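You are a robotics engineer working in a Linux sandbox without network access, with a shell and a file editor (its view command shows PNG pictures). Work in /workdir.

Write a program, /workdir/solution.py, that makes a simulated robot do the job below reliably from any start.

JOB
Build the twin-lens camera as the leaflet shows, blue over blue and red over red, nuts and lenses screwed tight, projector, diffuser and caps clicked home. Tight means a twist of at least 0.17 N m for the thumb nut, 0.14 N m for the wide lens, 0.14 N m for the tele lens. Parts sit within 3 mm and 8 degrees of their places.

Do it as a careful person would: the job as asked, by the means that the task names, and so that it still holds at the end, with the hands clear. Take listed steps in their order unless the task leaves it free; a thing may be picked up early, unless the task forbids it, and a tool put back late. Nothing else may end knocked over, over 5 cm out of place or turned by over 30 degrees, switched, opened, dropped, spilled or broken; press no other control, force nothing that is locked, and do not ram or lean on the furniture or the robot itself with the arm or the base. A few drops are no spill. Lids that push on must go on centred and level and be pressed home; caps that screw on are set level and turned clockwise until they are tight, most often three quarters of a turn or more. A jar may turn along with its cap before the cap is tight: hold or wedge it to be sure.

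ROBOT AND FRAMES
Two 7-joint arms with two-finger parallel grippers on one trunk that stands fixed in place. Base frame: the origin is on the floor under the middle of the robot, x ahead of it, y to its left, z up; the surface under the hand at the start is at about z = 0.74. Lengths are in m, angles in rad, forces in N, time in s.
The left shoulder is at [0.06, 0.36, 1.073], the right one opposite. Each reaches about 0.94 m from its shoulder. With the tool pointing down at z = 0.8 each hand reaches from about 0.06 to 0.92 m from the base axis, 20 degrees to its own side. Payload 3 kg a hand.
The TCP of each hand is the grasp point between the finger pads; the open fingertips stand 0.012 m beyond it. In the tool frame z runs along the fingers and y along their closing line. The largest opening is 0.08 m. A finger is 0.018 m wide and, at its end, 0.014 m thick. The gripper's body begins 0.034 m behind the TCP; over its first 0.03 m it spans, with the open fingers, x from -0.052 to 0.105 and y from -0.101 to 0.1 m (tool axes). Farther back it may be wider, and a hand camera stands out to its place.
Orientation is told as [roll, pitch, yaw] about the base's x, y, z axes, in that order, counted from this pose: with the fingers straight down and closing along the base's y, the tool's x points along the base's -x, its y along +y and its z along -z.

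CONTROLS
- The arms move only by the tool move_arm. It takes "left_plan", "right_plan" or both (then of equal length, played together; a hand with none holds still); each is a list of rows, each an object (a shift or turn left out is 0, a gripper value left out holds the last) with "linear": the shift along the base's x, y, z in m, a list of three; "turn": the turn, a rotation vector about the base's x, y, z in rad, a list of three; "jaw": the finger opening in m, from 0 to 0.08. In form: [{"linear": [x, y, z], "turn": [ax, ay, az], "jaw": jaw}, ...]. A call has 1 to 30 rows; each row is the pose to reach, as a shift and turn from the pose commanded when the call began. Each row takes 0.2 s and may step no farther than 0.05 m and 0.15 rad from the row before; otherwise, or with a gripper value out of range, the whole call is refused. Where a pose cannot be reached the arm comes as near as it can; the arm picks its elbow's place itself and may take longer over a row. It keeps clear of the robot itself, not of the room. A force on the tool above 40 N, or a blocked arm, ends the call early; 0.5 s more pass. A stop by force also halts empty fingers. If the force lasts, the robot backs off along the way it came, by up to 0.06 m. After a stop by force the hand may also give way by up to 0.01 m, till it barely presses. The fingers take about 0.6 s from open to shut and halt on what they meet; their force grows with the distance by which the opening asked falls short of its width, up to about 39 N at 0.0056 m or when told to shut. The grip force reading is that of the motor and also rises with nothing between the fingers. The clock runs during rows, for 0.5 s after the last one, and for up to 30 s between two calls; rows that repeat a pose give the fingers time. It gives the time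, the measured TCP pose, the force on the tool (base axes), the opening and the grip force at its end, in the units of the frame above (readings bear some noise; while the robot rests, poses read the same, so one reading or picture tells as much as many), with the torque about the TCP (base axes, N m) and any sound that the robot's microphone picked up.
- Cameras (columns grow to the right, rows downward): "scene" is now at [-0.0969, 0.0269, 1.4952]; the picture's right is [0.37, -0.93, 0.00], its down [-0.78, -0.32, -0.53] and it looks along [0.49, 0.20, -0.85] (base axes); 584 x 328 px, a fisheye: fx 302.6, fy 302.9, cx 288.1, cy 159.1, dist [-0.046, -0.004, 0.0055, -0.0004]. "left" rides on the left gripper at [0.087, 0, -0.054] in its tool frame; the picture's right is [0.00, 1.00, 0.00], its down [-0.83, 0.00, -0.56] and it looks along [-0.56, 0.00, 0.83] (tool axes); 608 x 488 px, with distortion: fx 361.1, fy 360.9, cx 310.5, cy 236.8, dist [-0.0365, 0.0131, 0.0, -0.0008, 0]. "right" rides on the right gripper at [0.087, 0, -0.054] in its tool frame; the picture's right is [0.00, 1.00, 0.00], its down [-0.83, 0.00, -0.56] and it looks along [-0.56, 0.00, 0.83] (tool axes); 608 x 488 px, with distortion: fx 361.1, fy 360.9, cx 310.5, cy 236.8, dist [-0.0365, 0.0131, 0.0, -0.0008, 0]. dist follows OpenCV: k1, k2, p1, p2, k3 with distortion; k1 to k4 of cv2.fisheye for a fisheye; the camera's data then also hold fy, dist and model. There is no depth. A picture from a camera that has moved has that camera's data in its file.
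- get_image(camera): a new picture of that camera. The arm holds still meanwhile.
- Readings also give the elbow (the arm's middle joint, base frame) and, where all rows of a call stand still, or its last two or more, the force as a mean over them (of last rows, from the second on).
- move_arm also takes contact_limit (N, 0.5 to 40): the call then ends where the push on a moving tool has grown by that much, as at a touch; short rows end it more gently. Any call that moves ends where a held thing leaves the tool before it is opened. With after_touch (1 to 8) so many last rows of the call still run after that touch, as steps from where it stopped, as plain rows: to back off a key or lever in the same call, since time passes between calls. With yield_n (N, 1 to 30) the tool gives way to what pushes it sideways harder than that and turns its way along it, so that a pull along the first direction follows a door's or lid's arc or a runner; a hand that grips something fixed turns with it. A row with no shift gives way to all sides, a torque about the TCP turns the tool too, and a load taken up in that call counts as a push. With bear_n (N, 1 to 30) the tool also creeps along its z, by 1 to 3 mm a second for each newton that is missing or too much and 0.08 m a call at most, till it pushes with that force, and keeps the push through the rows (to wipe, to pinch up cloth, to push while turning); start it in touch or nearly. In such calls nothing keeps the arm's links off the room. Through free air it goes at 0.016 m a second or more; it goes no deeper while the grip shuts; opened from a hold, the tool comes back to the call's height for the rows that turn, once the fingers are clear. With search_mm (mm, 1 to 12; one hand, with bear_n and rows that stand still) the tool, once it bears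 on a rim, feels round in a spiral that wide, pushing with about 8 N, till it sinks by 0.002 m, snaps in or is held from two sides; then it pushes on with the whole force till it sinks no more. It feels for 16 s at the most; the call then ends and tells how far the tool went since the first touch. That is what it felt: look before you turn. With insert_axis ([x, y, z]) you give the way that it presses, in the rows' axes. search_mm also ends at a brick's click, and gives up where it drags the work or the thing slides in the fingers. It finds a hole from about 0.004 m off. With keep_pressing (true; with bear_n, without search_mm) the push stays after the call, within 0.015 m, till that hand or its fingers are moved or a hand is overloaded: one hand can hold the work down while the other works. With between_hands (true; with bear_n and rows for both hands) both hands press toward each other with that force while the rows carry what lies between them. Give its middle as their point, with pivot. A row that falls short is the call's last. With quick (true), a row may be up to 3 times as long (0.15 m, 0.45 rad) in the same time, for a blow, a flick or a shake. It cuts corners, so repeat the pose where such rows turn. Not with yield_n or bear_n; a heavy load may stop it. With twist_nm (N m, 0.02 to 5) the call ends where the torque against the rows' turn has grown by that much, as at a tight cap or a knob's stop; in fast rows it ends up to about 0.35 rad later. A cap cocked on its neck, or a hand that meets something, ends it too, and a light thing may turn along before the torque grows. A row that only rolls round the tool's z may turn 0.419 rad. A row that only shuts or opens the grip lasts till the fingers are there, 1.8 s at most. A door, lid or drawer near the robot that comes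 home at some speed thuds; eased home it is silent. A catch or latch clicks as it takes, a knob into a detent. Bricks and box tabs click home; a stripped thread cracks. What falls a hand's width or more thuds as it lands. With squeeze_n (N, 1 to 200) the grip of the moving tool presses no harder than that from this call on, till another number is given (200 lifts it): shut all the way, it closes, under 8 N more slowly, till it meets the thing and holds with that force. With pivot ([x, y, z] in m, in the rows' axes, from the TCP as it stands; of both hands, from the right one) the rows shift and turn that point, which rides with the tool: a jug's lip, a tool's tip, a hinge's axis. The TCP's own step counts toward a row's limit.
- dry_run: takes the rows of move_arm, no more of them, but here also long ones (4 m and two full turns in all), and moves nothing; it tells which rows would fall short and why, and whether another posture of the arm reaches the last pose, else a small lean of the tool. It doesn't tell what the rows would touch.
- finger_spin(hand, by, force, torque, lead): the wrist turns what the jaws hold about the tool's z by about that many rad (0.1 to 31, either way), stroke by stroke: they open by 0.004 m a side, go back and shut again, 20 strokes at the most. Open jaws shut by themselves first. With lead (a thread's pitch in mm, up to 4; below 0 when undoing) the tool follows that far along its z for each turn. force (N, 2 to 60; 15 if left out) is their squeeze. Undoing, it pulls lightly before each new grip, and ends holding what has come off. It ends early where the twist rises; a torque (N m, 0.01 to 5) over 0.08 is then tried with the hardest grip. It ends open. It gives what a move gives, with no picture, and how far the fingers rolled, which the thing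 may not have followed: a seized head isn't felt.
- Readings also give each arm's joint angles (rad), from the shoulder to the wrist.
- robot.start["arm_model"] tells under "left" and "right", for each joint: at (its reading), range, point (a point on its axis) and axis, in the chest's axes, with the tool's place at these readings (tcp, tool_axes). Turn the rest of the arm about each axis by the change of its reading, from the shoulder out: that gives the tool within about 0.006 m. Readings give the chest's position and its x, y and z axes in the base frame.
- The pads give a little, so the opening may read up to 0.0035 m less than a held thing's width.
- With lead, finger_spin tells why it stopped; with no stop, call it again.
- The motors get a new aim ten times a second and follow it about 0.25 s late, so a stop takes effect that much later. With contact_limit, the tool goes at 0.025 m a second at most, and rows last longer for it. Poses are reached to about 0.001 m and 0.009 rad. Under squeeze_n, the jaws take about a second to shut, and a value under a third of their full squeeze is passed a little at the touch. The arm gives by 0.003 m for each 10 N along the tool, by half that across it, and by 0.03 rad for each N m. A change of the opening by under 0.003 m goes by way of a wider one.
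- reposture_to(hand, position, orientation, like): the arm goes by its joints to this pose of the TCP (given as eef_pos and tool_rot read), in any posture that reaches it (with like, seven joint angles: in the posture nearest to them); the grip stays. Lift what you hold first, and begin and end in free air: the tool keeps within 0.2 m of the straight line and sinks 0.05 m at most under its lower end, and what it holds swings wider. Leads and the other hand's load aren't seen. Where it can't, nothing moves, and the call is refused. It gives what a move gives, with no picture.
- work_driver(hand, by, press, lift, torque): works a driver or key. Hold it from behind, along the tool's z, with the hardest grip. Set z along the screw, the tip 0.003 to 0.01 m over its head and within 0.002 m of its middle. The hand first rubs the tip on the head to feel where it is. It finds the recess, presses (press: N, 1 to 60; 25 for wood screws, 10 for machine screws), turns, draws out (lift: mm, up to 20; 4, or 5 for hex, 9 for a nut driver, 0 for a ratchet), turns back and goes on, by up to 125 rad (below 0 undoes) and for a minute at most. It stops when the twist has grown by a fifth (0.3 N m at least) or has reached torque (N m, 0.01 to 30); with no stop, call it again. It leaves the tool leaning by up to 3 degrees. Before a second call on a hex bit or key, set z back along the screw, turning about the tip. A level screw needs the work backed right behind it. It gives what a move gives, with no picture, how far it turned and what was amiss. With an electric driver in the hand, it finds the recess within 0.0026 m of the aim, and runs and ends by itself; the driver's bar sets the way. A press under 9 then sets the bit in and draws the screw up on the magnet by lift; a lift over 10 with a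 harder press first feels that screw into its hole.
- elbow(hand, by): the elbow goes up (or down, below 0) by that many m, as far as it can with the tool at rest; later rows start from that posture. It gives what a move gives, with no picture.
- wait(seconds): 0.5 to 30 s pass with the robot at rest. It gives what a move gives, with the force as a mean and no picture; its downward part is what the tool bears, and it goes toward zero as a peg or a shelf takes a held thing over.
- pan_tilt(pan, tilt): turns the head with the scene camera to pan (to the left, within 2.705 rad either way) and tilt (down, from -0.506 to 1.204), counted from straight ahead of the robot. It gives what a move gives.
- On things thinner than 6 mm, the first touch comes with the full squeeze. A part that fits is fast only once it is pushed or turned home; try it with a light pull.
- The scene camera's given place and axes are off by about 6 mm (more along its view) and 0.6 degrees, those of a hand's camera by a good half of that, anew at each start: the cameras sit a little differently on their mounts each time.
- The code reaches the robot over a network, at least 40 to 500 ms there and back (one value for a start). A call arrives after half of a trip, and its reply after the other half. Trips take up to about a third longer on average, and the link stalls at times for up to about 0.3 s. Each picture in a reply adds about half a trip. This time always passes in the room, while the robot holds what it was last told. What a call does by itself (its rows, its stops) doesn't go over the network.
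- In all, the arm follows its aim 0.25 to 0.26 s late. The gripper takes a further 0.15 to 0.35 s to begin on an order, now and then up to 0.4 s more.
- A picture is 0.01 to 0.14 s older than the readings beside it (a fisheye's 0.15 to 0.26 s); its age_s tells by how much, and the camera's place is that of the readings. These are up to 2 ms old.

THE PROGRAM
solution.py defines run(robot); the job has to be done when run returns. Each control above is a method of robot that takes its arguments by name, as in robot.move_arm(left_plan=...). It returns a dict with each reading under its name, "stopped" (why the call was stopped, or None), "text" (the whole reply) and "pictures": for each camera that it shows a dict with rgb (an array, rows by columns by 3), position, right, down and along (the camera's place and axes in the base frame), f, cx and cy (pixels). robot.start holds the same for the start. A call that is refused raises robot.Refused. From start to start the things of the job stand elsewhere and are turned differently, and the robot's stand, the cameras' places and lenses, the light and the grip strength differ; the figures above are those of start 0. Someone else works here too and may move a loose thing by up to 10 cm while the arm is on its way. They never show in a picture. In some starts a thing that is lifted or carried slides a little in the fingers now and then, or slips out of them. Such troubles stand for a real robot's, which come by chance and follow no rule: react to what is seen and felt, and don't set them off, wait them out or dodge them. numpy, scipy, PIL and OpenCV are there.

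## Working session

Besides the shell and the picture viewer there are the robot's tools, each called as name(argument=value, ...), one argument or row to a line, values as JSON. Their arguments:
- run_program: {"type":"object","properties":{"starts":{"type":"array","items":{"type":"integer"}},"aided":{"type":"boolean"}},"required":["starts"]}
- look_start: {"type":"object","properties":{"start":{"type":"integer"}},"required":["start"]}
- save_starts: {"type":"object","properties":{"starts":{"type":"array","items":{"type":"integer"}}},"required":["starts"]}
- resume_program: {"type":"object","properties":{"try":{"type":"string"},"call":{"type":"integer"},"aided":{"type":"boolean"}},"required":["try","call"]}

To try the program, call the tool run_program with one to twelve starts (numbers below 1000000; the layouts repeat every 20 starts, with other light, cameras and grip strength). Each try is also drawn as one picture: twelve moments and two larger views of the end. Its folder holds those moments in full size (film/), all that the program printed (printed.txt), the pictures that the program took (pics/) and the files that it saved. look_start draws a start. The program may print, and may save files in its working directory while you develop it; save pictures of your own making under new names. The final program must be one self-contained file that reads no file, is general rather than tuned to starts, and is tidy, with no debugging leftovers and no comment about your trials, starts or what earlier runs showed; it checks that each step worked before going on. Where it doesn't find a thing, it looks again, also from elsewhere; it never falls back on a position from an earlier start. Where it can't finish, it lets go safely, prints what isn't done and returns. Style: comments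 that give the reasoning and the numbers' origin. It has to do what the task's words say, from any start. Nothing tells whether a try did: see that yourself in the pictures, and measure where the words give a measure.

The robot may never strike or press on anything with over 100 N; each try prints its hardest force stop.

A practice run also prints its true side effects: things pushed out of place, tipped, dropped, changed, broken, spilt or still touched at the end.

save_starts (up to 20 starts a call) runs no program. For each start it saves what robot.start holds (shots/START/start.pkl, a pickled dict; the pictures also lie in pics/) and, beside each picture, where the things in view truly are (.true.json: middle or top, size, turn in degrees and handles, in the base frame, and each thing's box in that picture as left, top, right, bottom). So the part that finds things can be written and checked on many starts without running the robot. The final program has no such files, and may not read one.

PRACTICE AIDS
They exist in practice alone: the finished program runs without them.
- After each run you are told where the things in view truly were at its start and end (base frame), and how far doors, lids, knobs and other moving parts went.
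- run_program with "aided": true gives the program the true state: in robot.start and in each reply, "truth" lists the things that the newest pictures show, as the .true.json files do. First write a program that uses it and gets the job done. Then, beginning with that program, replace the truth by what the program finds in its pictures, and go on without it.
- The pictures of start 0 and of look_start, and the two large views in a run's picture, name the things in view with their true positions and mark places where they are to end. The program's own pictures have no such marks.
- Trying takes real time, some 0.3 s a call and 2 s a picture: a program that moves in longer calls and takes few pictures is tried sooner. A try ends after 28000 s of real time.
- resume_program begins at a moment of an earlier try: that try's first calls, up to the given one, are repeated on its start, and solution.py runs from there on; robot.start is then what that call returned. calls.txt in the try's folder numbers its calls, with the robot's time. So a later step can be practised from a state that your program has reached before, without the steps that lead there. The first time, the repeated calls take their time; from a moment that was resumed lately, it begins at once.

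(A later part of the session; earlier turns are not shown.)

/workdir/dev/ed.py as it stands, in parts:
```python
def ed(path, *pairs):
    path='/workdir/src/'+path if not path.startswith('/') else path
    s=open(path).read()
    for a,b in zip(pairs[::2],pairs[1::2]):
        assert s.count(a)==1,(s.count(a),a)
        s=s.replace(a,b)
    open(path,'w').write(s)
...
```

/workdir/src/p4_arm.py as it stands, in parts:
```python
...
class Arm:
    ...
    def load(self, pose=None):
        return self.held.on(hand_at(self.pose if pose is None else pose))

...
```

```bash
cd /workdir && cat src/p4_arm*
```

```text
# ---------------------------------------------------------------- moving

TOOL_DOWN = np.diag([-1.0, 1.0, -1.0])
# With the tool upright at the table's level an arm gets to 0.80 m from its shoulder.
REACH = 0.775
# The last joint has 5.72 rad; this much either way of its middle leaves a little for the elbow.
WRIST = 2.7


class Trouble(Exception):
    """A step went wrong; it may be tried again."""


class Missing(Trouble):
    """A thing was not found, though it was looked for from everywhere."""


def rotation(pose):
    return Rotation.from_euler("xyz", pose[3:]).as_matrix()


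def hand_at(pose, opening=0.0):
    return fingers(pose[:3], rotation(pose) @ TOOL_DOWN, opening)


def gripper_at(pose, opening):
    hand = hand_at(pose, opening)
    return Thing("gripper", hand.position, hand.axes, hand.solids + BODY)


def raised(pose, by):
    return pose + np.r_[0, 0, by, 0, 0, 0]


def drawn_back(pose, by):
    """The pose so far back along the fingers."""
    return pose + np.r_[rotation(pose)[:, 2] * by, 0, 0, 0]


def depth_in_hand(part, pose):
    """How far the hand must draw back from the pose till its fingertips are clear of the part."""
    back = rotation(pose)[:, 2]
    return part.extent(back) - pose[:3] @ back + TIP


def pose_for(held, position, yaw):
    """The pose, at this yaw of the hand, in which a held part stands upright at position."""
    lean = np.cross(TOOL_DOWN @ held.axes[:, 2], UP)
    size = np.linalg.norm(lean) + 1e-9
    turn = rz(yaw) @ spin(lean / size * np.arcsin(min(size, 1)))
    roll, pitch, heading = Rotation.from_matrix(turn).as_euler("xyz")
    return np.r_[position - turn @ TOOL_DOWN @ held.position, roll, pitch, yaw + wrap(heading - yaw)]


class Arm:
    """One arm. A pose is x, y, z, roll, pitch and yaw; the yaw counts on past half a turn."""

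    def __init__(self, robot, side):
        self.robot, self.side, self.sign = robot, side, 1 if side == "left" else -1
        self.shoulder = np.array([0.06, 0.36 * self.sign, 1.073])
        self.held, self.width = None, 0  # The held part in the tool's axes, and its width there.
        self.tint, self.heard = None, ""
        self.read(robot.start)
        picture = robot.start["pictures"][side]
        self.mount = np.r_[(picture["position"] - self.pose[:3]) @ camera_axes(picture), 0, 0, 0]

    def easy_yaw(self, point):
        """The yaw at the middle of the wrist's range, with the tool at this point."""
        return np.arctan2(*(point[:2] - self.shoulder[:2])[::-1]) - self.sign * np.pi / 4

    def wound(self, yaw, point):
        return self.easy_yaw(point) + wrap(yaw - self.easy_yaw(point))

    def reaches(self, pose):
        # The wrist stands 0.21 m behind the TCP, so leaning the hand back adds reach. Over 0.2 m
        # past the robot's middle it would meet the other, parked hand.
        return (flat(drawn_back(pose, 0.21)[:3] - self.shoulder) < REACH
                and pose[1] * self.sign > -0.2 and abs(pose[5] - self.easy_yaw(pose)) < WRIST)

    def load(self, pose=None):
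        return self.held.on(hand_at(self.pose if pose is None else pose))

    def has_lost_part(self):
        return self.held and self.opening < self.width - 5 * MM

    def read(self, reply):
        position, (roll, pitch, yaw) = (np.array(reply[f"{self.side}_{name}"])
                                        for name in ("eef_pos", "tool_rot"))
        self.pose = np.r_[position, roll, pitch, self.wound(yaw, position)]
        self.opening = reply[f"{self.side}_opening"]
        self.joints = np.array(reply[f"{self.side}_joint angles"])
        self.twist = reply[f"{self.side}_moment"][2]
        self.heard += "".join(line for line in reply["text"].splitlines() if "heard" in line)

    def rows(self, rows, **options):
        """Plays rows; tells whether they ran to their end."""
        try:
            reply = self.robot.move_arm(**{f"{self.side}_plan": rows}, **options)
        except self.robot.Refused as refusal:
            raise Trouble(f"a move was refused: {refusal}")
        self.read(reply)
        dbg_reply(self, reply, options)  #DBG
        if self.has_lost_part():
            raise Trouble(f"the {self.held.kind} left the fingers")
        return not reply["stopped"]

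    def move(self, *poses, step=0.045, jaw=None, **options):
        """Goes through the poses in straight lines; False if a touch ended the move."""
        path = [self.pose]
        for pose in poses:
            way = pose - path[-1]
            count = 1 + int(max(np.linalg.norm(way[:3]) / step, np.linalg.norm(way[3:]) / 0.13))
            path += list(path[-1] + way * np.arange(1, count + 1)[:, None] / count)
        grip = {} if jaw is None else {"jaw": jaw}
        # 24 rows turn by less than half a turn, so that their rotation vectors don't flip.
        for first in range(0, len(path) - 1, 24):
            start, *leg = path[first:first + 25]
            rows = [dict(linear=(pose[:3] - start[:3]).tolist(),
                         turn=turn_between(rotation(start), rotation(pose)).tolist(), **grip)
                    for pose in leg]
            if not self.rows(rows, **options):
                return False
            miss = self.pose - leg[-1]
            if np.linalg.norm(miss[:3]) > 10 * MM or np.linalg.norm(miss[3:]) > 0.06:
                raise Trouble(f"the {self.side} arm fell short of its aim")
        return True

    def go(self, *poses, **options):
        """A move through what should be free air."""
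        if not self.move(*poses, **options):
            raise Trouble(f"the {self.side} hand met something on its way")

    def unwind(self):
        """Turns of the hand wind joints 1 and 3 against each other, and the elbow then swings
        out sideways, where it may meet the room. This brings it back over the shoulder."""
        first, second, third, fourth, _, sixth, last = self.joints
        if (abs(third) > 0.35 and abs(last + self.sign * np.pi / 4) < WRIST - 0.2
                and abs(self.pose[4]) < 0.3):
            before = self.pose  #DBG
            with suppress(self.robot.Refused):
                self.read(self.robot.reposture_to(
                    hand=self.side, position=self.pose[:3].tolist(),
                    orientation=wrap(self.pose[3:]).tolist(),
                    like=[first + third, second, 0, fourth, 0, sixth, last]))
            dbg("  unwind", self.side, round(third, 2), "->", self.joints[2], (self.pose - before) * 1000)  #DBG

    def settle(self, pose):
        """Each move ends up to 1 mm off at random; small corrections take that out."""
        for _ in range(4):
            miss = pose - self.pose
            if flat(miss) < 0.45 * MM and abs(miss[2]) < MM and abs(miss[3:]).max() < 0.008:
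                break
            self.go(pose)

    def feel(self, pose, step=2 * MM):
        """Moves toward the pose until it touches; 2 mm a row keeps the late stop under 10 N."""
        return not self.move(pose, step=step, contact_limit=3)

    def shut(self, force):
        self.rows([{"jaw": 0}], squeeze_n=force)

    def open(self, opening):
        self.held = None
        self.rows([{"jaw": opening}])

    def look(self):
        # The hand creeps for a moment after a move, and a picture comes without readings.
        self.read(self.robot.wait(seconds=0.5))
        picture = self.robot.get_image(camera=self.side)["pictures"][self.side]
        view = View(picture, hand_at(self.pose, self.opening), self.mount, self.tint)
        self.tint = view.tint
        dbg_view(self, view)  #DBG
        return view
```

```bash
cd /workdir && cat src/p5_bench*
```

```text
# ---------------------------------------------------------------- the bench

Grip = namedtuple("Grip", "tip width")
# How high over a part's foot the fingertips go, and how wide the part is there (mm). The tips
# are as low as lets them clear the part's neighbours once it is in place.
GRIPS = {kind: Grip(tip * MM, width * MM) for kind, (tip, width) in {
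    "board": (5.5, 26.6), "filter": (8, 19.4), "baffle": (10, 33), "projector": (13, 21.4),
    "spacer": (15, 15.4), "plate": (-4, 47.6), "nut": (6, 23.6), "diffuser": (9, 23),
    "wide": (20, 39.8), "tele": (37, 31), "blue cap": (2.5, 45.6), "red cap": (2.5, 36.6)}.items()}
TIP = 12 * MM
# The fingers stand this much wider than a part when they come down round it, or let go of it.
WIDE, AJAR = 14 * MM, 8 * MM
# The gripper as the other hand's camera shows it, 5 mm oversize: the slim body, the lump behind
# it, the camera on its stalk, the body's wider top, and the wrist.
BODY = [box((26, 106), -70, -29, ANY), box((29, 27), -70, -36, ANY, at=(-28, 0)),
        box((55, 20), -110, -37, ANY, at=(55, 0)), box((57, 106), -110, -65, ANY),
        box((85, 106), -250, -100, ANY)]
# The leaflet's face as measured in pictures: width, height, and how far it leans back (rad).
LEAFLET = 0.42, 0.265, 0.47
# A hand this high over the table passes over the leaflet.
OVERHEAD = 0.295


def landing(held):
    """The hand's pitch for setting a held part down, and how far from upright it will then lie.

    The gripper may lean till it is 4 mm nearer the table than the part is. A part that gets well
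    within its tipping angle that way will stand; any other is laid on its side.
    """
    pitches = np.arange(-0.6, 1.15, 0.01)
    downs = np.c_[-np.sin(pitches), 0 * pitches, np.cos(pitches)]
    gripper = gripper_at(np.zeros(6), 0).within(hand_at(np.zeros(6)))
    free = gripper.extent(downs) < held.extent(downs) + 4 * MM
    tilts = np.arccos(np.clip(-downs @ held.axes[:, 2], -1, 1))
    if held.kind in TWO_WAY:
        tilts = np.minimum(tilts, np.pi - tilts)
    foot = held.solids[0].radius or held.solids[0].half.min()
    best = np.argmin(tilts + 9 * ~free)
    if tilts[best] < 0.7 * np.arctan(foot / (0.55 * held.height)):
        return pitches[best], tilts[best], 0
    best = np.argmin(abs(tilts - np.pi / 2) + 9 * ~free)
    return pitches[best], abs(tilts[best] - np.pi / 2), np.pi / 2


class Bench:
    """What is known of the table, and the moves and looks that depend on it."""

    def __init__(self, robot):
        self.arms = [Arm(robot, side) for side in ("left", "right")]
        self.unparked = list(self.arms)
        self.table = 0.74
        self.ground = Ground(self.table)
        self.loose, self.work = [], []  # The work is the base and all that is fitted to it.
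        self.fixed, self.leaflet = [], np.zeros((0, 3))
        self.aim, self.shunned = None, []  # The pose being tried, and those that led to trouble.
        self.seats = []  # Where a part that slips from the fingers may drop into place.

    def things(self, near, without=None):
        """The known things that may be in the way of a hand or a look at this point."""
        return [thing for thing in self.loose + self.work + self.fixed if thing is not without
                and flat(thing.position - near[:3]) < 0.2 + thing.radius]

    def obstacles(self, without=None):
        rims = [thing.edges(thing.position + UP)[0][::2]
                for thing in self.loose + self.work + self.fixed if thing is not without]
        return np.vstack(rims + [self.leaflet])

    def gaps(self, pose, opening, points):
        """How much room the fingers' parts and the gripper's body have in this pose."""
        near = np.hypot(*(points - drawn_back(pose, 0.1)[:3])[:, :2].T) < 0.25
        return gripper_at(pose, opening).gaps(points[near])

    def merit(self, arm, pose, opening, points, room=0.5 * MM):
        """Rates a pose by its room, up to 15 mm, then by the wrist's ease; None if it won't do."""
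        if not arm.reaches(pose) or gripper_at(pose, opening).bottom < self.table - MM / 2:
            return None
        gaps = self.gaps(pose, opening, points)
        if gaps.min() < room:
            return None
        troubles = sum(flat(pose - bad) < 0.03 and abs(pose[5] - bad[5]) < 0.5
                       for bad in self.shunned)
        strain = abs(pose[5] - arm.easy_yaw(pose))
        # The logarithm makes the first millimetres of room count most.
        ease = 8 * MM * np.log(np.minimum(gaps / MM, 15) + 2).sum()
        return ease - strain ** 2 * MM - troubles * 0.05

    def travel(self, arm, pose, opening=None):
        """Takes one hand to the pose, with the other one out of its way."""
        for other in [a for a in self.unparked if a is not arm]:
            self.park(other)
        self.unparked = [arm]
        self.cross(arm, pose, opening)
        if arm.pose[2] > pose[2] + 3 * MM:
            arm.go(pose)

    def cross(self, arm, pose, opening=None):
        """Goes to the pose, or to above it, just high enough to clear everything by 15 mm, and
        by 20 mm with a held part, which may slide down between the pads."""
        points, start, end = self.obstacles(), arm.pose.copy(), pose.copy()
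        way = end - start
        shares = np.linspace(0, 1, 2 + int(flat(way) / 0.015 + abs(way[5]) / 0.15))[:, None]

        def clear(pose):
            moving = [gripper_at(pose, 0.08)] + [arm.load(pose)] * bool(arm.held)
            return (min(thing.bottom for thing in moving) > self.table + 10 * MM
                    and self.gaps(pose, max(arm.opening, opening or 0), points).min() > 15 * MM
                    and all(load.gaps(points).min() > 20 * MM for load in moving[1:]))

        for level in np.arange(min(start[2], end[2]), 1.2, 0.01):
            start[2], end[2] = max(start[2], level), max(end[2], level)
            if all(clear(pose) for pose in start + shares * (end - start)):
                break
        # Whatever falls from the hand rolls on at the hand's speed, so parts go at 0.1 m/s.
        arm.go(start, end, jaw=opening, step=0.02 if arm.held else 0.045)
        arm.unwind()

    def park(self, arm):
        """Takes a hand up in front of its own shoulder, with its slim side to the other arm."""
        self.cross(arm, np.r_[0.6, 0.38 * arm.sign, self.table + 0.34, 0, 0, -arm.sign * np.pi / 2])

    def look(self, arm):
        view = arm.look()
        self.ground.add(view)
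        return view

    def look_from(self, arm, pose):
        """Looks from this pose, or from as near to it as reach and room allow."""
        pose, points, opening = pose.copy(), self.obstacles(), None if arm.held else 0.08
        out = pose[:2] - arm.shoulder[:2]
        # Drawn in closer than 0.35 m, an arm throws its elbow out behind.
        pose[:2] = arm.shoulder[:2] + out * np.clip(flat(out), 0.35, REACH - 0.02) / flat(out)
        while self.gaps(pose, opening or arm.opening, points).min() < 15 * MM:
            pose = raised(pose, 0.01)
        self.travel(arm, pose, opening)
        return self.look(arm)

    def nearest_arm(self, point):
        return min(self.arms, key=lambda arm: flat(point - arm.shoulder))

    # ------------------------------------------------------------ finding things

    def overviews(self, yaw):
        """Views of all that the arms reach. They slant by 23 degrees: steeper ones catch glare."""
        for arm, ys in zip(self.arms[::-1], ((-0.3, -0.08), (0.14, 0.36, 0.58))):
            for k, y in enumerate(ys):
                for x in (0.42, 0.55, 0.68)[::(-1) ** k]:
                    pose = np.r_[x, y, self.table + OVERHEAD, 0, 0.2, yaw * arm.sign]
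                    yield arm, self.look_from(arm, pose)

    def views_round(self, point):
        """Views of a point's surroundings from three sides."""
        arm = self.nearest_arm(point)
        for turn in (0, 2, -2):
            yaw = arm.easy_yaw(point) + turn
            yield self.look_from(arm, np.r_[point + rz(yaw) @ (0, 0, 0.19), 0, 0.1, yaw])

    def survey(self, wanted):
        """Finds the wanted things and the leaflet, and calibrates both cameras on the way."""
        views, sightings = [], []
        for yaw in (0, -1.2, 1):
            for arm, view in self.overviews(yaw):
                views.append((arm, view))
                sightings += detect(view, MODELS, self.table)
            if not self.take_stock(sightings, wanted):
                break
        if not self.work:
            raise Missing("the base was not found")
        for arm in self.arms:
            self.calibrate(arm)
        self.ground, sightings = Ground(self.table), []
        for arm, view in views:
            view.remount(arm.mount)
            self.ground.add(view)
            sightings += detect(view, MODELS, self.table)
        base = self.work
        self.take_stock(sightings, wanted)
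        self.work = base
        dbg_stock(self, sightings)  #DBG

    def take_stock(self, sightings, wanted):
        """Sets up the bench from the sightings; tells how many things are missing."""
        things = elect(sightings, wanted)
        self.work = [thing for thing in things if thing.kind == "base"]
        self.loose = [thing for thing in things if thing.kind != "base"]
        self.fixed = [Thing("rails", thing.position - UP * PLATE_REST * MM, thing.axes, RAILS)
                      for thing in things if thing.kind == "plate"]
        edge = self.ground.leaflet()
        if edge:
            (middle, heading), (width, height, lean) = edge, LEAFLET
            _, side, up = grid([0], np.linspace(-width / 2, width / 2, 43),
                               np.linspace(0, height, 40)).T
            self.leaflet = middle + np.c_[up * np.tan(lean), side, up] @ rz(heading).T
            depth, side, _ = np.moveaxis((self.ground.cells - middle) @ rz(heading), 2, 0)
            self.ground.behind = (depth > -4 * MM) & (abs(side) < width / 2 + depth + 0.01)
        return len(wanted) - len(things)

    def calibrate(self, arm):
        """Finds how the camera sits on the hand, from eight views round the base or a part."""
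        thing = self.work[0]
        if flat(thing.position - arm.shoulder) > REACH - 0.05:
            thing = min(self.loose, key=lambda t: abs(flat(t.position - arm.shoulder) - 0.62))
        for _ in range(3):
            views = []
            for k, turn in enumerate(np.linspace(2.2, -2.2, 8)):
                yaw = arm.easy_yaw(thing.position) + turn
                aside = (0, 0.05 * (-1) ** k, 0.13 + 0.03 * (k % 3 == 0))
                pose = np.r_[thing.position + rz(yaw) @ aside, 0, 0, yaw]
                views.append(self.look_from(arm, pose))
            mount, found, share = fit_mount(views, thing, arm.mount,
                                            self.things(thing.position, thing))
            dbg("calibrate", arm.side, thing.kind, mount * 1000, found.position * 1000, share)  #DBG
            if share > 0.6:
                arm.mount = mount
                if thing is self.work[0]:
                    self.work = [found]
                return
            thing = self.find_work()[0] if thing is self.work[0] else self.seek_anew(thing)
        raise Trouble(f"the {arm.side} camera could not be calibrated")

    def sites(self, kind, first):
        """Places at which to look closely for a part: this one, then any odd ones on the table."""
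        yield np.r_[first[:2], self.table]
        for yaw in (0, -1):
            known = self.loose + self.work + self.fixed
            clues = [Clues(view, known, self.ground) for _, view in self.overviews(yaw)]
            for suspect in suspects(clues, kind, known, self.ground.around(first, 2))[:4]:
                yield np.r_[suspect.position[:2], self.table]

    def seek(self, kind, first):
        """Finds a part that is not on the bench's list, however it lies, and puts it there."""
        for site in self.sites(kind, first):
            views = list(self.views_round(site))
            if flat(site - self.work[0].position) < 0.2:
                any(self.follow_work(view, []) for view in views)
            known = self.loose + self.work + self.fixed
            clues = [Clues(view, known, self.ground) for view in views]
            seats, best = [seat for seat in self.seats if seat.kind == kind], (0, None)
            # Parts score 0.6 to 0.95 in their true poses, and other things under 0.5.
            for suspect in suspects(clues, kind, known, self.ground.around(site, 0.13)):
                if best[0] < 0.7:
                    best = max(best, hunt(clues, suspect, known, self.table, seats),
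                               key=lambda found: found[0])
                    dbg("seek", kind, suspect.position[:2] * 1000, round(best[0], 2), best[1].middle * 1000, round(np.degrees(best[1].tilt)), dbg_truth(best[1]))  #DBG
            score, part = best
            if score > 0.52:
                if part.tilt < 0.01 and abs(part.position[2] - self.table) < 2.5 * MM:
                    part = Thing(kind, [*part.position[:2], self.table], rz(part.yaw))
                self.loose.append(part)
                return part
        raise Missing(f"no {kind} was found")

    def seek_anew(self, part):
        self.loose.remove(part)
        return self.seek(part.kind, part.middle)

    def stands(self, part):
        """Whether the part is upright on the table, or the plate level on the table or its rails."""
        return part.tilt < 0.01 and part.position[2] < self.table + (PLATE_REST + 2) * MM

    def follow_work(self, view, others, reach=8 * MM, swing=0.06):
        """Updates the work's place, since it slides at a light push; False if it is not seen."""
        whole = merged(self.work)
        others = others + [t for t in self.things(whole.position) if t not in self.work]
        starts = [whole, locate(view, whole, reach, others, swing)[0]]
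        found, share = pin_down(view, starts, (5 * MM, 5 * MM, 0, 0, 0, 0.04), others)
        # Slivers of the parts inside may be too thin to show their colour.
        score = match(view, found, others, halo=True, floor=0.3)
        dbg("  work", (found.position - whole.position) * 1000, round(found.yaw - whole.yaw, 4), round(share, 2), round(score, 2), dbg_truth(self.work[0].within(whole).on(found)))  #DBG
        if share < 0.4 or score < 0.6:
            return False
        self.work = [thing.within(whole).on(found) for thing in self.work]
        return True

    def find_work(self):
        overviews = (view for yaw in (0, -1) for _, view in self.overviews(yaw))
        for view in chain(self.views_round(self.work[0].position), overviews):
            if self.follow_work(view, []) or self.follow_work(view, [], 0.12, 0.5):
                return self.work
        raise Missing("the base was not found again")

    # ------------------------------------------------------------ choosing grips

    def grips(self, arm, part, leans=(0,)):
        """The ways to take a part from above: merit, pose and width; the best come first."""
        grip, points, found = GRIPS[part.kind], self.obstacles(part), []
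        yaws, offsets = np.arange(0, 6.2, np.pi / 24), [0]
        if part.kind == "plate":
            # Only across its width, and anywhere between its rails.
            yaws, offsets = (0, np.pi), np.arange(-48, 49, 12) * MM
        elif part.kind == "board":
            # At these angles its barrel is narrowest; at others it turns between the pads.
            yaws = np.radians(np.arange(15, 360, 30))
        for yaw, lean, offset in grid(yaws, leans, offsets):
            # A leaning finger's corner, 9 mm off its middle, hangs lower than its tip would.
            position = part.point([offset, 0, grip.tip + TIP + 9 * MM * abs(lean)])
            turn = Rotation.from_matrix(part.axes) * Rotation.from_euler("yz", (lean, yaw))
            roll, pitch, yaw = turn.as_euler("xyz")
            pose = np.r_[position, roll, pitch, arm.wound(yaw, position)]
            pose = raised(pose, max(0, self.table + MM - hand_at(pose, grip.width + WIDE).bottom))
            merit = self.merit(arm, pose, grip.width + WIDE, points)
            if merit is not None:
                found.append((merit - 0.03 * abs(lean) - 0.5 * abs(offset), pose, grip.width))
        return sorted(found, key=lambda option: -option[0])

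    def rescues(self, arm, part):
        """The ways to take a small part however it lies: across its axis or by its ends, a board
        also by its edges. Those come first after which it can be set down most nearly upright."""
        tops = part.middle + grid(*[np.arange(-60, 61, 5) * MM] * 2, [0])
        tops[:, 2] = surface(self.things(part.middle, part), tops)
        points = np.vstack([self.obstacles(part), tops[np.isfinite(tops[:, 2])]])
        own, found = part.edges(part.middle + UP)[0], []
        level = min(part.axes.T[:2], key=lambda axis: abs(axis[2]))
        for yaw in np.arctan2(level[1], level[0]) + np.arange(24) * np.pi / 12:
            # How nearly the closing line runs along each of the part's axes.
            along = abs(rz(yaw)[:, 1] @ part.axes)
            holds = [(GRIPS[part.kind].width, share, along[2]) for share in (0.5, 0.75)]
            holds += [(part.height, 0.5, flat(along))]
            if part.kind == "board":
                holds += [(2 * part.solids[0].half[0], 0.1, np.sqrt(1.000001 - max(along[:2]) ** 2))]
            # The pads square a part that is up to 0.2 rad askew. The fingertips go 3 or 7 mm
            # past its middle.
            for width, share, skew in (hold for hold in holds if hold[2] < 0.2):
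                for pitch, depth in grid(np.arange(-0.6, 0.7, 0.1), (3 * MM, 7 * MM)):
                    middle = part.point(UP * part.height * share)
                    pose = drawn_back(np.r_[middle, 0, pitch, arm.wound(yaw, middle)], TIP - depth)
                    merit = self.merit(arm, pose, width + WIDE, points)
                    if merit is not None and self.gaps(pose, width + AJAR, own).min() > 0:
                        _, left, rest = landing(part.within(hand_at(pose)))
                        merit += 5 * depth - 0.1 * (rest + skew + left) - 0.01 * abs(pitch)
                        found.append((merit, pose, width))
        return sorted(found, key=lambda option: -option[0])

    def free_places(self, part, arms):
        """Places on bare table that these arms reach: the roomiest and nearest first."""
        bare = cv2.distanceTransform(self.ground.bare.astype(np.uint8), cv2.DIST_L2, 5)
        spots = self.ground.cells[::4, ::4][bare[::4, ::4] * Ground.CELL > part.radius + 0.015]
        for arm in arms:
            spots = spots[abs(np.hypot(*(spots - arm.shoulder)[:, :2].T) - 0.53) < 0.2]
        room = cKDTree(self.obstacles(part)[:, :2]).query(spots[:, :2])[0] - part.radius
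        merits = np.minimum(room, 0.07) - 0.1 * np.hypot(*(spots - part.position)[:, :2].T)
        return [spots[k] for k in np.argsort(-merits) if room[k] > 0.02]
```

```bash
cd /workdir && cat src/p6_job*
```

```text
# ---------------------------------------------------------------- the job

Step = namedtuple("Step", "kind host x z mouth click thread twist", defaults=(False, 0, 0))
# The leaflet's steps. Each part goes on its host, x mm along the base, its foot z mm over the
# table; mouth mm higher it first meets what guides it. A thread takes it down the last so many
# mm, and twist is the least that counts as tight (N m).
EYES, STUDS = (-EYE_X, EYE_X), (-STUD_X, STUD_X)
STEPS = ([Step("board", "base", x, 22, 7.2) for x in EYES]
         + [Step("filter", "board", x, 30.7, 5.5) for x in EYES]
         + [Step("baffle", "board", x, 24, 21) for x in EYES]
         + [Step("projector", "base", 0, 19.3, 7, click=True)]
         + [Step("spacer", "base", x, 18, 45) for x in STUDS]
         + [Step("plate", "base", 0, 48, 15)]
         + [Step("nut", "base", x, 54, 9, thread=5.7, twist=0.17) for x in STUDS]
         + [Step("diffuser", "plate", 0, 49, 5.2, click=True),
            Step("wide", "plate", -EYE_X, 54, 4.3, thread=4.3, twist=0.14),
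            Step("tele", "plate", EYE_X, 54, 4.3, thread=4.3, twist=0.14),
            Step("blue cap", "wide", -EYE_X, 84.5, 9.8, click=True),
            Step("red cap", "tele", EYE_X, 104.5, 9.7, click=True)])
PITCH = 1 * MM
# Squeezes (N): parts slide in the fingers under 15 N; 200 stands for the hardest grip.
FIRM, HARDEST = 28, 200


class Job(Bench):
    """Builds the camera with the arm that reaches it best; the other one hands parts over."""

    def __init__(self, robot):
        super().__init__(robot)
        self.builder, self.troubled, self.doubts = self.arms[0], False, []

    def prepare(self):
        self.survey(["base"] + [step.kind for step in STEPS])
        large = [thing for thing in self.work + self.loose if thing.kind in ("base", "plate")]
        self.builder = min(self.arms,
                           key=lambda arm: max(flat(t.position - arm.shoulder) for t in large))

    def do(self, step):
        """Carries out one step, with up to six tries."""
        for tries_left in reversed(range(6)):
            try:
                self.seats = [self.seat(step).moved(UP * step.thread * MM)]
                self.recover()
                self.fetch(step)
                self.insert(step)
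                if step.thread:
                    self.screw(step)
                self.confirm(step)
                return
            except Trouble as trouble:
                print(f"{step.kind}: {trouble}")
                self.troubled = True
                if not tries_left or isinstance(trouble, Missing):
                    raise

    def host(self, step):
        place = self.work[0].point([step.x * MM, 0, 0])
        return min((thing for thing in self.work if thing.kind == step.host),
                   key=lambda thing: flat(thing.position - place))

    def seat(self, step):
        """The step's part as it is to end."""
        host = self.host(step)
        x, y, _ = host.point([step.x * MM if host.kind in ("base", "plate") else 0, 0, 0])
        return Thing(step.kind, [x, y, self.table + step.z * MM], rz(self.work[0].yaw))

    def seating(self, step, held, yaw, height=0):
        """The pose that brings a held part so many mm over its seat, as near this yaw as fits."""
        seat = self.seat(step)
        if step.kind in KEYED:
            part = held.on(hand_at(pose_for(held, seat.position, yaw)))
            yaw += wrap(seat.yaw - part.yaw, KEYED[step.kind])
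        return pose_for(held, seat.position + UP * height * MM, yaw)

    def seatings(self, step, held, room):
        """The yaws at which the builder can seat a held part, with their merits, the best first."""
        arm, points, found = self.builder, self.obstacles(), []
        for turn in np.arange(-WRIST, WRIST, 1.3 if step.kind in KEYED else 0.1):
            pose = self.seating(step, held, arm.easy_yaw(self.seat(step).position) + turn)
            merit = self.merit(arm, pose, GRIPS[step.kind].width + AJAR, points, room)
            if merit is not None:
                found.append((merit, pose[5]))
        return sorted(found, reverse=True)

    # ------------------------------------------------------------ taking parts

    def fetch(self, step):
        """Ends with the step's part in the builder's fingers, held upright."""
        for _ in range(8):
            parts = [thing for thing in self.loose if thing.kind == step.kind]
            # One that has fallen comes first: it may lie in the way.
            part = min(parts or [self.seek(step.kind, self.work[0].position)], key=lambda thing: (
                self.stands(thing), flat(thing.position - self.seat(step).position)))
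            ready = self.stands(part) or part.kind == "plate"
            grips = self.grips(self.builder, part) if ready else []
            if part.kind in KEYED:
                grips = [(merit + seatings[0][0], pose, width) for merit, pose, width in grips
                         if (seatings := self.seatings(step, part.within(hand_at(pose)), MM))]
            if grips:
                if self.pick(self.builder, part, *max(grips, key=lambda grip: grip[0])[1:]):
                    return
                continue
            # It is too far off, hemmed in or fallen: it has to be moved, or else a neighbour first.
            nearest = sorted(self.loose, key=lambda thing: (
                thing is not part, footprint_gap(thing, part.middle)))
            if not any(self.shift(thing) for thing in nearest
                       if thing is part or footprint_gap(thing, part.middle) < part.radius + 0.04):
                raise Trouble(f"there is no room to take the {part.kind}")
        raise Trouble(f"the {step.kind} could not be taken")

    def shift(self, part):
        """Has either arm, leaning if need be, move a part to a free place; False if neither can."""
        options = [(arm, *grip) for arm in self.arms for grip in (
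            self.grips(arm, part, np.linspace(-0.45, 0.45, 7))
            if self.stands(part) or part.kind == "plate" else self.rescues(arm, part))[:1]]
        if options:
            arm, _, pose, width = max(options, key=lambda option: option[1])
            dbg("  shift", arm.side, part.kind, round(np.degrees(part.tilt)), np.degrees(pose[3:]), width * 1000, np.degrees(landing(part.within(hand_at(pose)))))  #DBG
            if self.pick(arm, part, pose, width):
                self.set_down(arm)
        return bool(options)

    def sight(self, arm, part, reach, least=GOOD_MATCH):
        """The part as a new picture shows it within reach (m) of its place, or None."""
        view, others = self.look(arm), self.things(part.position, part)
        if self.stands(part):
            found, score = locate(view, part, reach, others)
        else:
            # The colours of a fallen part are less sure than its edges, of which half must fit.
            found, share = pin_down(view, [part], (reach, reach, 0, 0, 0, 0), others)
            score = share / 0.5 * GOOD_MATCH
        dbg("  pick", part.kind, (found.position - part.position) * 1000, round(score, 2), dbg_truth(found))  #DBG
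        return found if score > least else None

    def pick(self, arm, part, pose, width):
        """Takes the part in about this pose. False if it is elsewhere; it is then found anew."""
        self.aim = pose
        offset, turn = pose[:3] - part.position, pose[5] - part.yaw
        # Two looks, the second with the fingertips just over the part: it may be moved any time.
        over = depth_in_hand(part, pose) + 5 * MM
        self.travel(arm, drawn_back(pose, over + 0.03), width + WIDE)
        for reach in (10 * MM, 3 * MM):
            found = self.sight(arm, part, reach)
            if not found:
                self.seek_anew(part)
                return False
            self.loose[self.loose.index(part)], part = found, found
            pose = np.r_[part.position + offset, pose[3:5],
                         pose[5] + wrap(part.yaw + turn - pose[5], np.pi / 2)]
            if reach > 3 * MM:
                arm.go(drawn_back(pose, over))
        arm.settle(drawn_back(pose, over))
        if arm.feel(pose, 3 * MM):
            # Within 2.5 mm of the aim it is the table or the part's own foot.
            short = np.linalg.norm(arm.pose[:3] - pose[:3])
            if short > 2.5 * MM:
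                raise Trouble(f"the hand met something beside the {part.kind}")
            pose = drawn_back(pose, short + 1.5 * MM)
        arm.settle(pose)
        arm.shut(FIRM)
        found = self.sight(arm, part, 2 * MM, 0.5) if self.stands(part) else part
        if abs(arm.opening - width + MM) > 3 * MM or not found:
            raise Trouble(f"the {part.kind} is not well between the fingers")
        self.loose.remove(part)
        arm.held, arm.width = found.within(hand_at(arm.pose)), width
        # The pads centre the part along their closing line.
        arm.held.position[1] -= arm.held.middle[1]
        dbg("  held", found.within(hand_at(arm.pose)).position * 1000, arm.opening, dbg_truth(found))  #DBG
        arm.go(raised(arm.pose, 0.02), step=0.01)
        return True

    def set_down(self, arm):
        """Sets the held part, upright if it can, on a free place where the builder can take it."""
        part, points = arm.load(), self.obstacles()
        pitch, left, rest = landing(arm.held)

        def resting(place, yaw):
            pose = np.r_[0, 0, 0, 0, pitch, yaw]
            lowest = min(arm.load(pose).bottom, gripper_at(pose, arm.width + AJAR).bottom)
            return pose + np.r_[(place - arm.load(pose).middle)[:2], place[2] - lowest, 0, 0, 0]

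        # Leaning far, the wrist has less of its turn left.
        turns = np.arange(-2.4, 2.5, 0.3) * (1 if pitch < 0.6 else 0.6)
        for place in self.free_places(part, {arm, self.builder})[:120]:
            poses = [resting(place, arm.easy_yaw(place) + turn) for turn in turns]
            merits = [self.merit(arm, pose, arm.width + AJAR, points) for pose in poses]
            options = [(merit, pose) for merit, pose in zip(merits, poses) if merit is not None]
            if options and self.grips(self.builder, Thing(part.kind, place)):
                break
        else:
            raise Trouble(f"there is no free place for the {part.kind}")
        self.aim = pose = max(options, key=lambda option: option[0])[1]
        dbg("  set down", arm.side, part.kind, pose[:3] * 1000, np.degrees(np.r_[pose[3:], left, rest]))  #DBG
        self.travel(arm, raised(pose, 0.025))
        spare = gripper_at(pose, arm.width + AJAR).bottom - self.table
        arm.feel(raised(pose, -min(spare, 6 * MM)))
        part = arm.load()
        if rest or left > 0.1:
            self.loose.append(part)
            self.let_go(arm, part)
            self.seek_anew(part)
        else:
            self.loose.append(Thing(part.kind, [*part.position[:2], self.table], rz(part.yaw)))
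            self.let_go(arm, part)

    def let_go(self, arm, part):
        arm.open(arm.width + AJAR)
        arm.go(drawn_back(arm.pose, depth_in_hand(part, arm.pose) + 0.02), step=0.015)

    # ------------------------------------------------------------ fitting parts

    def stroke_range(self, step):
        """The widest span of yaws through which the open hand can turn at the step's seat."""
        yaws = np.sort([yaw for _, yaw in self.seatings(step, self.builder.held, 0.5 * MM)])
        spans = np.split(yaws, 1 + np.flatnonzero(np.diff(yaws) > 0.15))
        span = max(spans, key=len)
        if len(span) < 3:
            raise Trouble(f"there is no room to turn the {step.kind}")
        return span[0], span[-1]

    def line_up(self, step):
        """Brings the held part just over its seat, going by pictures of both; gives the yaw."""
        arm = self.builder
        for _ in range(5):
            # The grip was chosen with room to spare, and the fingers' model is 1 mm oversize.
            seatings = self.seatings(step, arm.held, -MM)
            if not seatings:
                raise Trouble(f"there is no room to seat the {step.kind}")
            yaw = self.stroke_range(step)[1] - 0.15 if step.thread else seatings[0][1]
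            self.aim = self.seating(step, arm.held, yaw)
            if step.kind == "plate":
                # From straight above, the plate hides all of the base.
                aside = rz(yaw) @ (0, 0.06, 0)
                aside *= -np.sign(aside @ (self.aim[:3] - arm.shoulder))
                view = self.look_from(arm, self.aim + np.r_[aside + UP * 0.035, 0, 0, 0])
                if not self.follow_work(view, [arm.load()]):
                    self.find_work()
            self.travel(arm, self.seating(step, arm.held, yaw, step.mouth + 24))
            arm.feel(self.seating(step, arm.held, yaw, step.mouth + 4), 4 * MM)
            view = self.look(arm)
            self.check_grip(view)
            if step.kind != "plate":
                if not self.follow_work(view, [arm.load()]):
                    self.find_work()
                    continue
                self.refine_host(step, view)
            pose = self.seating(step, arm.held, yaw, step.mouth + 2)
            # After a larger change the picture is taken again.
            if flat(pose - arm.pose) < 3 * MM and abs(pose - arm.pose)[3:].max() < 0.06:
                arm.settle(pose)
                return yaw
        raise Trouble(f"the {step.kind} could not be lined up")

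    def insert(self, step):
        """Sets the held part on its seat, or on the start of its thread."""
        arm = self.builder

        def short():
            return (arm.load().position[2] - self.seat(step).position[2]) / MM - step.thread

        for _ in range(3):
            yaw = self.line_up(step)
            dbg("  aim", dbg_truth(arm.load()), dbg_truth(self.work[0]))  #DBG
            arm.heard = ""
            arm.feel(self.seating(step, arm.held, yaw, step.thread - 2))
            dbg("  touch", round(short(), 1), arm.heard, dbg_truth(arm.load()))  #DBG
            if short() > 1.5:
                arm.rows([{}] * 2, bear_n=8, search_mm=4)
                dbg("  search", round(short(), 1), arm.heard, dbg_truth(arm.load()))  #DBG
            for force in (14, 24):
                if step.click and "snap" not in arm.heard:
                    arm.shut(HARDEST)
                    arm.rows([{}] * 8, bear_n=force)
                    dbg("  press", force, round(short(), 1), arm.heard, dbg_truth(arm.load()))  #DBG
            if "snap" in arm.heard if step.click else short() < 2:
                return
            arm.go(raised(arm.pose, (step.mouth + 8 - step.thread - short()) * MM), step=0.01)
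        raise Trouble(f"the {step.kind} did not go in")

    def check_grip(self, view):
        """Measures how the held part has slid or turned between the pads."""
        arm = self.builder
        part = arm.load()
        spans = (4 * MM, 0, 4 * MM, 0, 0.05 if part.kind == "plate" else 0.15,
                 0.3 if part.kind == "board" else 0)
        found, share = pin_down(view, [part], spans, self.work, view.hand.axes)
        if share < 0.6:
            slid = [part.moved(view.hand.axes[:, 2] * by * MM) for by in (7, 14, 21)]
            found, share = pin_down(view, [found] + slid, spans, self.work, view.hand.axes)
        dbg("  grip", (found.position - part.position) @ view.hand.axes * 1000, np.degrees(turn_between(part.axes, found.axes) @ view.hand.axes), round(share, 2), round(match(view, found, self.work), 2), dbg_truth(part), dbg_truth(found))  #DBG
        if share < 0.4:
            raise Trouble(f"the {part.kind} is not well between the fingers")
        # A shift along the line of sight is measured only to 1.5 mm. What shows as less than
        # 2.5 px is therefore left as it was measured on the table.
        outline = part.edges(view.position)[0]
        if np.percentile(np.hypot(*(view.project(found.point(part.local(outline)))
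                                    - view.project(outline)).T), 80) > 2.5:
            dbg("  grip changed")  #DBG
            arm.held = found.within(view.hand)

    def refine_host(self, step, view):
        """A host has up to 1 mm of play on the base, so it is measured by itself as well."""
        host = self.host(step)
        others = [thing for thing in self.work if thing is not host] + [self.builder.load()]
        found, share = fit([view], host, spread_of(host, 0.5 * MM, 0.004), others, widths=(2, 1.5))
        dbg("  host", (found.position - host.position) * 1000, round(found.yaw - host.yaw, 4), round(share, 2))  #DBG
        if share > 0.5:
            self.work[self.work.index(host)] = found

    def roll(self, by, **options):
        """Rolls the builder's hand about the vertical in the longest rows allowed."""
        count = 1 + int(abs(by) / 0.4)
        return self.builder.rows([{"turn": [0, 0, by * (k + 1) / count]} for k in range(count)],
                                 **options)

    def screw(self, step):
        """Turns the part down its thread stroke by stroke, and then tight."""
        arm, (low, high) = self.builder, self.stroke_range(step)
        grip, full = GRIPS[step.kind], 2 * np.pi * step.thread * MM / PITCH
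        x, y, _ = arm.load().position
        arm.held, turned, seated, peaks = None, 0, False, []

        def take_anew(yaw):
            rest = np.clip(full - turned, 0, full) * PITCH / (2 * np.pi)
            arm.open(grip.width + AJAR)
            self.roll(yaw - arm.pose[5])
            arm.settle(np.r_[x, y, self.table + step.z * MM + rest + grip.tip + TIP, 0, 0, yaw])

        while turned < 1.6 * full:
            before = arm.pose[5]
            if seated:
                peak = self.tighten(step, low)
                seated = peak > 0.1
                peaks += [peak] if seated else []
            else:
                # The first stroke presses a little, so that the thread takes.
                free = self.roll(low - before, twist_nm=0.12, **({} if turned else {"bear_n": 3}))
                seated = not free or arm.twist > 0.1
            turned += before - arm.pose[5]
            dbg("  stroke", round(turned, 1), not seated, arm.twist, (arm.pose[:3] - (x, y, self.table)) * 1000)  #DBG
            if peaks and turned < full - 4 * np.pi:
                break
            # A weak grip slips at about 0.2 N m but gains a degree with each pass, so each
            # further pass may do with less of a margin: from a half down to a tenth.
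            if peaks and (max(peaks) > (1.6 - 0.1 * len(peaks)) * step.twist or len(peaks) == 5):
                if max(peaks) < 1.1 * step.twist:
                    self.doubts.append(f"the {step.kind} took a twist of only {max(peaks):.2f} N m")
                return
            take_anew(high)
            if not seated:
                arm.shut(16)
        turned = min(turned, full)
        while turned > -np.pi:
            take_anew(low)
            arm.shut(HARDEST)
            self.roll(high - low)
            turned -= high - low
        arm.held = Thing(step.kind, [0, 0, grip.tip + TIP], TOOL_DOWN)
        raise Trouble(f"the {step.kind} did not run down its thread")

    def tighten(self, step, low):
        """Turns on in small steps with the hardest grip; gives the highest twist that lasted.

        A reading is off by 0.02 N m, so three in a row are averaged. It ends at one and a half
        times the twist that is asked: the base would turn along at about 0.4 N m.
        """
        arm = self.builder
        zero = np.mean([arm.robot.wait(seconds=0.5)[f"{arm.side}_moment"][2] for _ in range(3)])
        arm.shut(HARDEST)
        twists, peak = [0, 0], 0
        while arm.pose[5] > low + 0.05 and len(twists) < 30 and peak < 1.5 * step.twist:
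            self.roll(-0.05)
            twists.append(arm.twist - zero)
            peak = max(peak, np.mean(twists[-3:]))
        dbg("  tighten", round(zero, 3), round(peak, 3), np.round(twists[2:], 2).tolist(), arm.heard)  #DBG
        return peak

    def confirm(self, step):
        """Lets go, and sees from up to three sides whether the part sits in its place."""
        arm = self.builder
        grip, held = arm.pose.copy(), arm.held
        self.let_go(arm, self.seat(step))
        for view in chain([self.look(arm)], islice(self.views_round(grip[:3]), 2)):
            if self.follow_work(view, [self.seat(step)]):
                seat = self.seat(step)
                spans = 3 * MM, 3 * MM, 0, 0, 0, 0.1 if step.kind in KEYED else 0
                found, share = pin_down(view, [seat], spans, self.work)
                dbg("  confirm", step.kind, (found.position - seat.position) * 1000, round(found.yaw - seat.yaw, 4), round(share, 2), round(match(view, found, self.work), 2), dbg_truth(found), dbg_truth(seat))  #DBG
                if (share > 0.45 and flat(found.position - seat.position) < 2 * MM
                        and abs(wrap(found.yaw - seat.yaw)) < 0.07):
                    self.work.append(found)
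                    return
        if step.click or step.thread:
            # The click or the twist has shown it to be fast; pulling at it would lift the base.
            self.work.append(self.seat(step))
            return
        self.travel(arm, drawn_back(grip, held.height), GRIPS[step.kind].width + WIDE)
        arm.feel(grip, 3 * MM)
        arm.shut(FIRM)
        arm.held = held
        raise Trouble(f"the {step.kind} is not in its place")

    def recover(self):
        """Gets a hand out of wherever a step ended, and a part in it back onto the table."""
        if not self.troubled:
            return
        self.troubled = False
        if self.aim is not None:
            self.shunned.append(self.aim)
        for arm in self.unparked:
            lost = arm.load() if arm.has_lost_part() else None
            if lost or not arm.held:
                arm.open(min(0.08, arm.opening + AJAR))
            arm.move(drawn_back(arm.pose, 0.06), step=0.01)
            if lost:
                self.seek(lost.kind, lost.middle)
            elif arm.held:
                self.set_down(arm)


def run(robot):
    job, steps = Job(robot), list(STEPS)
    try:
        job.prepare()
        while steps:
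            dbg("==", steps[0].kind, steps[0].x)  #DBG
            job.do(steps[0])
            steps.pop(0)
    except Trouble as trouble:
        print(f"Stopped: {trouble}. Not done: {', '.join(step.kind for step in steps)}.")
    try:
        job.recover()
        for arm in job.unparked:
            job.park(arm)
    except Trouble as trouble:
        print(f"The hands are not parked: {trouble}.")
    if not steps:
        print(", but ".join(["The camera is built"] + job.doubts) + ".")
```

```bash
cd /workdir && cat build.sh dev/ed.py dev/debug.py dev/x_topple.py dev/inject.py dev/digest.sh; ls dev runs | head -120
```

```text
#!/bin/bash
# ./build.sh [final]
cd /workdir
if [ "$1" = final ]; then cat src/p*.py | grep -v '#DBG$' > solution.py; else cat src/p*.py dev/debug.py $1 > solution.py; fi
python -m py_compile solution.py && wc -l solution.py; rm -rf __pycache__
def ed(path, *pairs):
    path='/workdir/src/'+path if not path.startswith('/') else path
    s=open(path).read()
    for a,b in zip(pairs[::2],pairs[1::2]):
        assert s.count(a)==1,(s.count(a),a)
        s=s.replace(a,b)
    open(path,'w').write(s)
def between(path,a,b,new):
    path='/workdir/src/'+path
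    s=open(path).read(); assert s.count(a)==1,a
    i=s.index(a); j=s.index(b,i) if b else len(s)
    open(path,'w').write(s[:i]+new+s[j:])


# ---- development only
import pickle, time
np.set_printoptions(precision=1, suppress=True, linewidth=200)
DBG = {"n": 0, "t": 0, "truth": [], "t0": time.time()}
NAMES = {'base':'camera base','board':'sensor board','filter':'filter cell','baffle':'light baffle','spacer':'spacer','plate':'front plate','nut':'thumb nut','projector':'dot projector','diffuser':'diffuser','wide':'wide lens','tele':'tele lens','blue cap':'lens cap','red cap':'lens cap'}
def dbg(*a): print(f"[{DBG['n']} {DBG['t']:.0f}s]", *a, flush=True)
def dbg_reply(arm, reply, options):
    s = reply["stopped"]
    if s and not any(w in s for w in ("as much as was asked", "twist", "torque")): dbg("  STOP", s[:150], np.r_[arm.pose[:3] * 1000, np.degrees(arm.pose[3:])])
    for l in reply["text"].splitlines():
        if "heard" in l and "snap" not in l: dbg("  HEARD", l)
def dbg_view(arm, view): view.n = DBG["n"]; DBG.setdefault("views", {})[view.n] = view if DBG.get("keep") else None
def dbg_truth(thing):
    T = [t for t in DBG["truth"] if t["name"] == NAMES[thing.kind]]
    if not T: return ""
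    c = thing.point([0, 0, thing.height / 2])
    t = min(T, key=lambda t: np.linalg.norm(c - t["centre"]))
    return f"T{(np.array(t['centre']) - c) * 1000}" + (f"tilt{t['tilt']}" if t["tilt"] else "") + (f"yaw{wrap(t['yaw'] - np.degrees(thing.yaw), 90):.0f}" if thing.kind in KEYED else "")
def dbg_stock(bench, sightings):
    for c in bench.work + bench.loose:
        s = [round(s, 2) for s, t in sightings if t.kind == c.kind and flat(t.position - c.position) < .012]
        dbg("  stock", c.kind, c.position * 1000, round(np.degrees(c.yaw)), sorted(s)[::-1])
    dbg("  wrong", [(round(s, 2), t.kind) for s, t in sightings if not any(c.kind == t.kind and flat(c.position - t.position) < .012 for c in bench.work + bench.loose)], "leaflet", bench.leaflet[[0, -40]] * 1000 if len(bench.leaflet) else None)
class Log:
    def __init__(s, robot): s._r = robot; s.start = robot.start; s.Refused = robot.Refused
    def __getattr__(s, name):
        f = getattr(s._r, name)
        def g(**k):
            r = f(**k); DBG["n"] += 1; DBG["t"] = r.get("time_s", DBG["t"])
            DBG["truth"] = r.get("truth") or []
            if not DBG.get("replay"):
                e = {a: b for a, b in r.items() if a != "pictures"}
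                e["pictures"] = {c: {a: b for a, b in p.items() if a != "rgb"} for c, p in r.get("pictures", {}).items()}
                with open("log.pkl", "ab") as o: pickle.dump((DBG["n"], name, k, e), o)
            return r
        return g
_run = run
def run(robot):
    if not DBG.get("replay"):
        st = dict(robot.start); st["pictures"] = {c: {a: b for a, b in p.items() if a != "rgb"} for c, p in st["pictures"].items()}
        pickle.dump(st, open("start.pkl", "wb"))
    _run(Log(robot))
    dbg("real time", round(time.time() - DBG["t0"]), "cpu", round(time.process_time()))


def topple(job, step, rng):
    job.fetch(step); arm = job.builder
    pitch, points = rng.uniform(0.9, 1.35), job.obstacles()
    for place in job.free_places(arm.load(), {arm})[:200]:
        poses = [np.r_[place + UP * rng.uniform(0.055, 0.075), 0, pitch, arm.easy_yaw(place) + t] for t in rng.uniform(-1.4, 1.4, 5)]
        poses = [p for p in poses if job.merit(arm, p, 0.08, points, 8 * MM) is not None and job.ground.holds(place + grid((-.09, .09), (-.09, .09), [0])).all()]
        if poses: break
    else:
        return job.set_down(arm)
    job.travel(arm, poses[0]); lost = arm.load()
    arm.open(0.08); arm.go(drawn_back(arm.pose, 0.05)); job.look(arm)
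    dbg("TOPPLED", step.kind, [(np.array(t["centre"]) * 1000, t["tilt"]) for t in DBG["truth"] if t["name"] == NAMES[step.kind] and flat(lost.position - t["centre"]) < .1])
    job.seek(step.kind, lost.middle)
_do = Job.do
def do(job, step):
    rng = DBG.setdefault("rng", np.random.default_rng(int(job.arms[0].robot.start["left_eef_pos"][0] * 1e4)))
    twin = sum(t.kind == step.kind for t in job.work)
    if step.kind != "plate" and not twin:
        try: topple(job, step, rng)
        except Missing: raise
        except Trouble as t: dbg("topple failed", t); job.troubled = True
    _do(job, step)
Job.do = do


# ---- development only: lets parts fall in mid-move, like a slip
INJ = {"p": 0.0, "max": 99, "n": 0, "last": None}
_getattr = Log.__getattr__
def _inj(s, name):
    g = _getattr(s, name)
    if name != "move_arm": return g
    def h(**k):
        side = "left" if "left_plan" in k else "right"; rows = k[side + "_plan"]; last = INJ["last"]
        if "rng" not in INJ: INJ["rng"] = np.random.default_rng(int(abs(s.start["left_eef_pos"][0] * 1e4 + s.start["right_eef_pos"][1] * 1e6)) + INJ.get("seed", 0))
        rng = INJ["rng"]
        held = last and last[side + "_opening"] > 0.01 and last[side + "_grasp_force"] > 10
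        if (held and len(k) == 1 and len(rows) >= 4 and "jaw" not in rows[0] and INJ["n"] < INJ["max"]
                and max(flat(r.get("linear", (0, 0, 0))) for r in rows) > 0.04 and INJ.get("ok", lambda: True)() and rng.random() < INJ["p"]):
            INJ["n"] += 1
            r = int(rng.integers(0, len(rows))); w = last[side + "_opening"] + 0.012
            rows = [dict(row) for row in rows[:r + 4]]
            while len(rows) < r + 4: rows.append(dict(rows[-1]))
            for row in rows[r:]: row["jaw"] = min(w, 0.08)
            g(**{side + "_plan": rows[:30]})
            out = g(**{side + "_plan": [{"jaw": 0}]})
            out["stopped"] = "injected slip"
            dbg("INJECTED at row", r, "of", len(k[side + "_plan"]))
        else:
            out = g(**k)
        INJ["last"] = out
        return out
    return h
Log.__getattr__ = _inj
#!/bin/bash
# troubles of runs
for r in "$@"; do echo "#### $r"; grep -v -e unwind -e stock -e ' wrong' -e '  host' -e '  work' -e '  pick' -e '  aim' -e 'it sank' -e '  stroke' -e '  held' -e '  confirm' -e '  grip' -e '  touch' -e '  search' -e '  press' -e '== ' -e 'set down' -e tighten -e 'seek .* \[\]' $r/printed.txt | cut -c1-230 | uniq | head -${N:-25}; done
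dev:
ba.py
base.py
cam.py
debug.py
digest.sh
drops.py
ed.py
inject.py
joints.py
mech.py
mech2.py
pics.py
py
replay.py
t_cal.py
t_det.py
t_det2.py
t_dim.py
t_dim2.py
t_dim3.py
t_dim4.py
t_hunt.py
t_map.py
t_plan.py
tight.py
track.py
truth.py
util.py
vis.py
x_drop.py
x_hand.py
x_lean.py
x_topple.py

runs:
002_start0
003_start0
004_start0
005_start0
006_start100
006_start101
006_start102
006_start103
006_start104
006_start105
006_start106
006_start107
006_start108
006_start109
007_start110
007_start111
007_start112
007_start113
007_start114
007_start115
007_start116
007_start117
007_start118
007_start119
008_start118
009_start118
010_start118
011_start118
012_start118
013_start118
014_start118
015_start118
016_start118
017_start118
018_start118
019_start101
019_start102
019_start103
019_start118
020_start101
021_start120
021_start121
021_start122
021_start123
021_start124
021_start125
021_start126
021_start127
021_start128
021_start129
022_start122
023_start122
024_start122
025_start130
025_start131
025_start132
025_start133
025_start134
025_start135
026_start130
027_start136
027_start137
```

```bash
cd /workdir/dev && ./py - <<'E'
from ed import *
ed('p5_bench.py', "[arm.load(pose)] * bool(arm.held)", "([arm.load(pose)] if arm.held else [])")
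E
cd /workdir && ./build.sh dev/x_topple.py
```

```text
1914 solution.py
```

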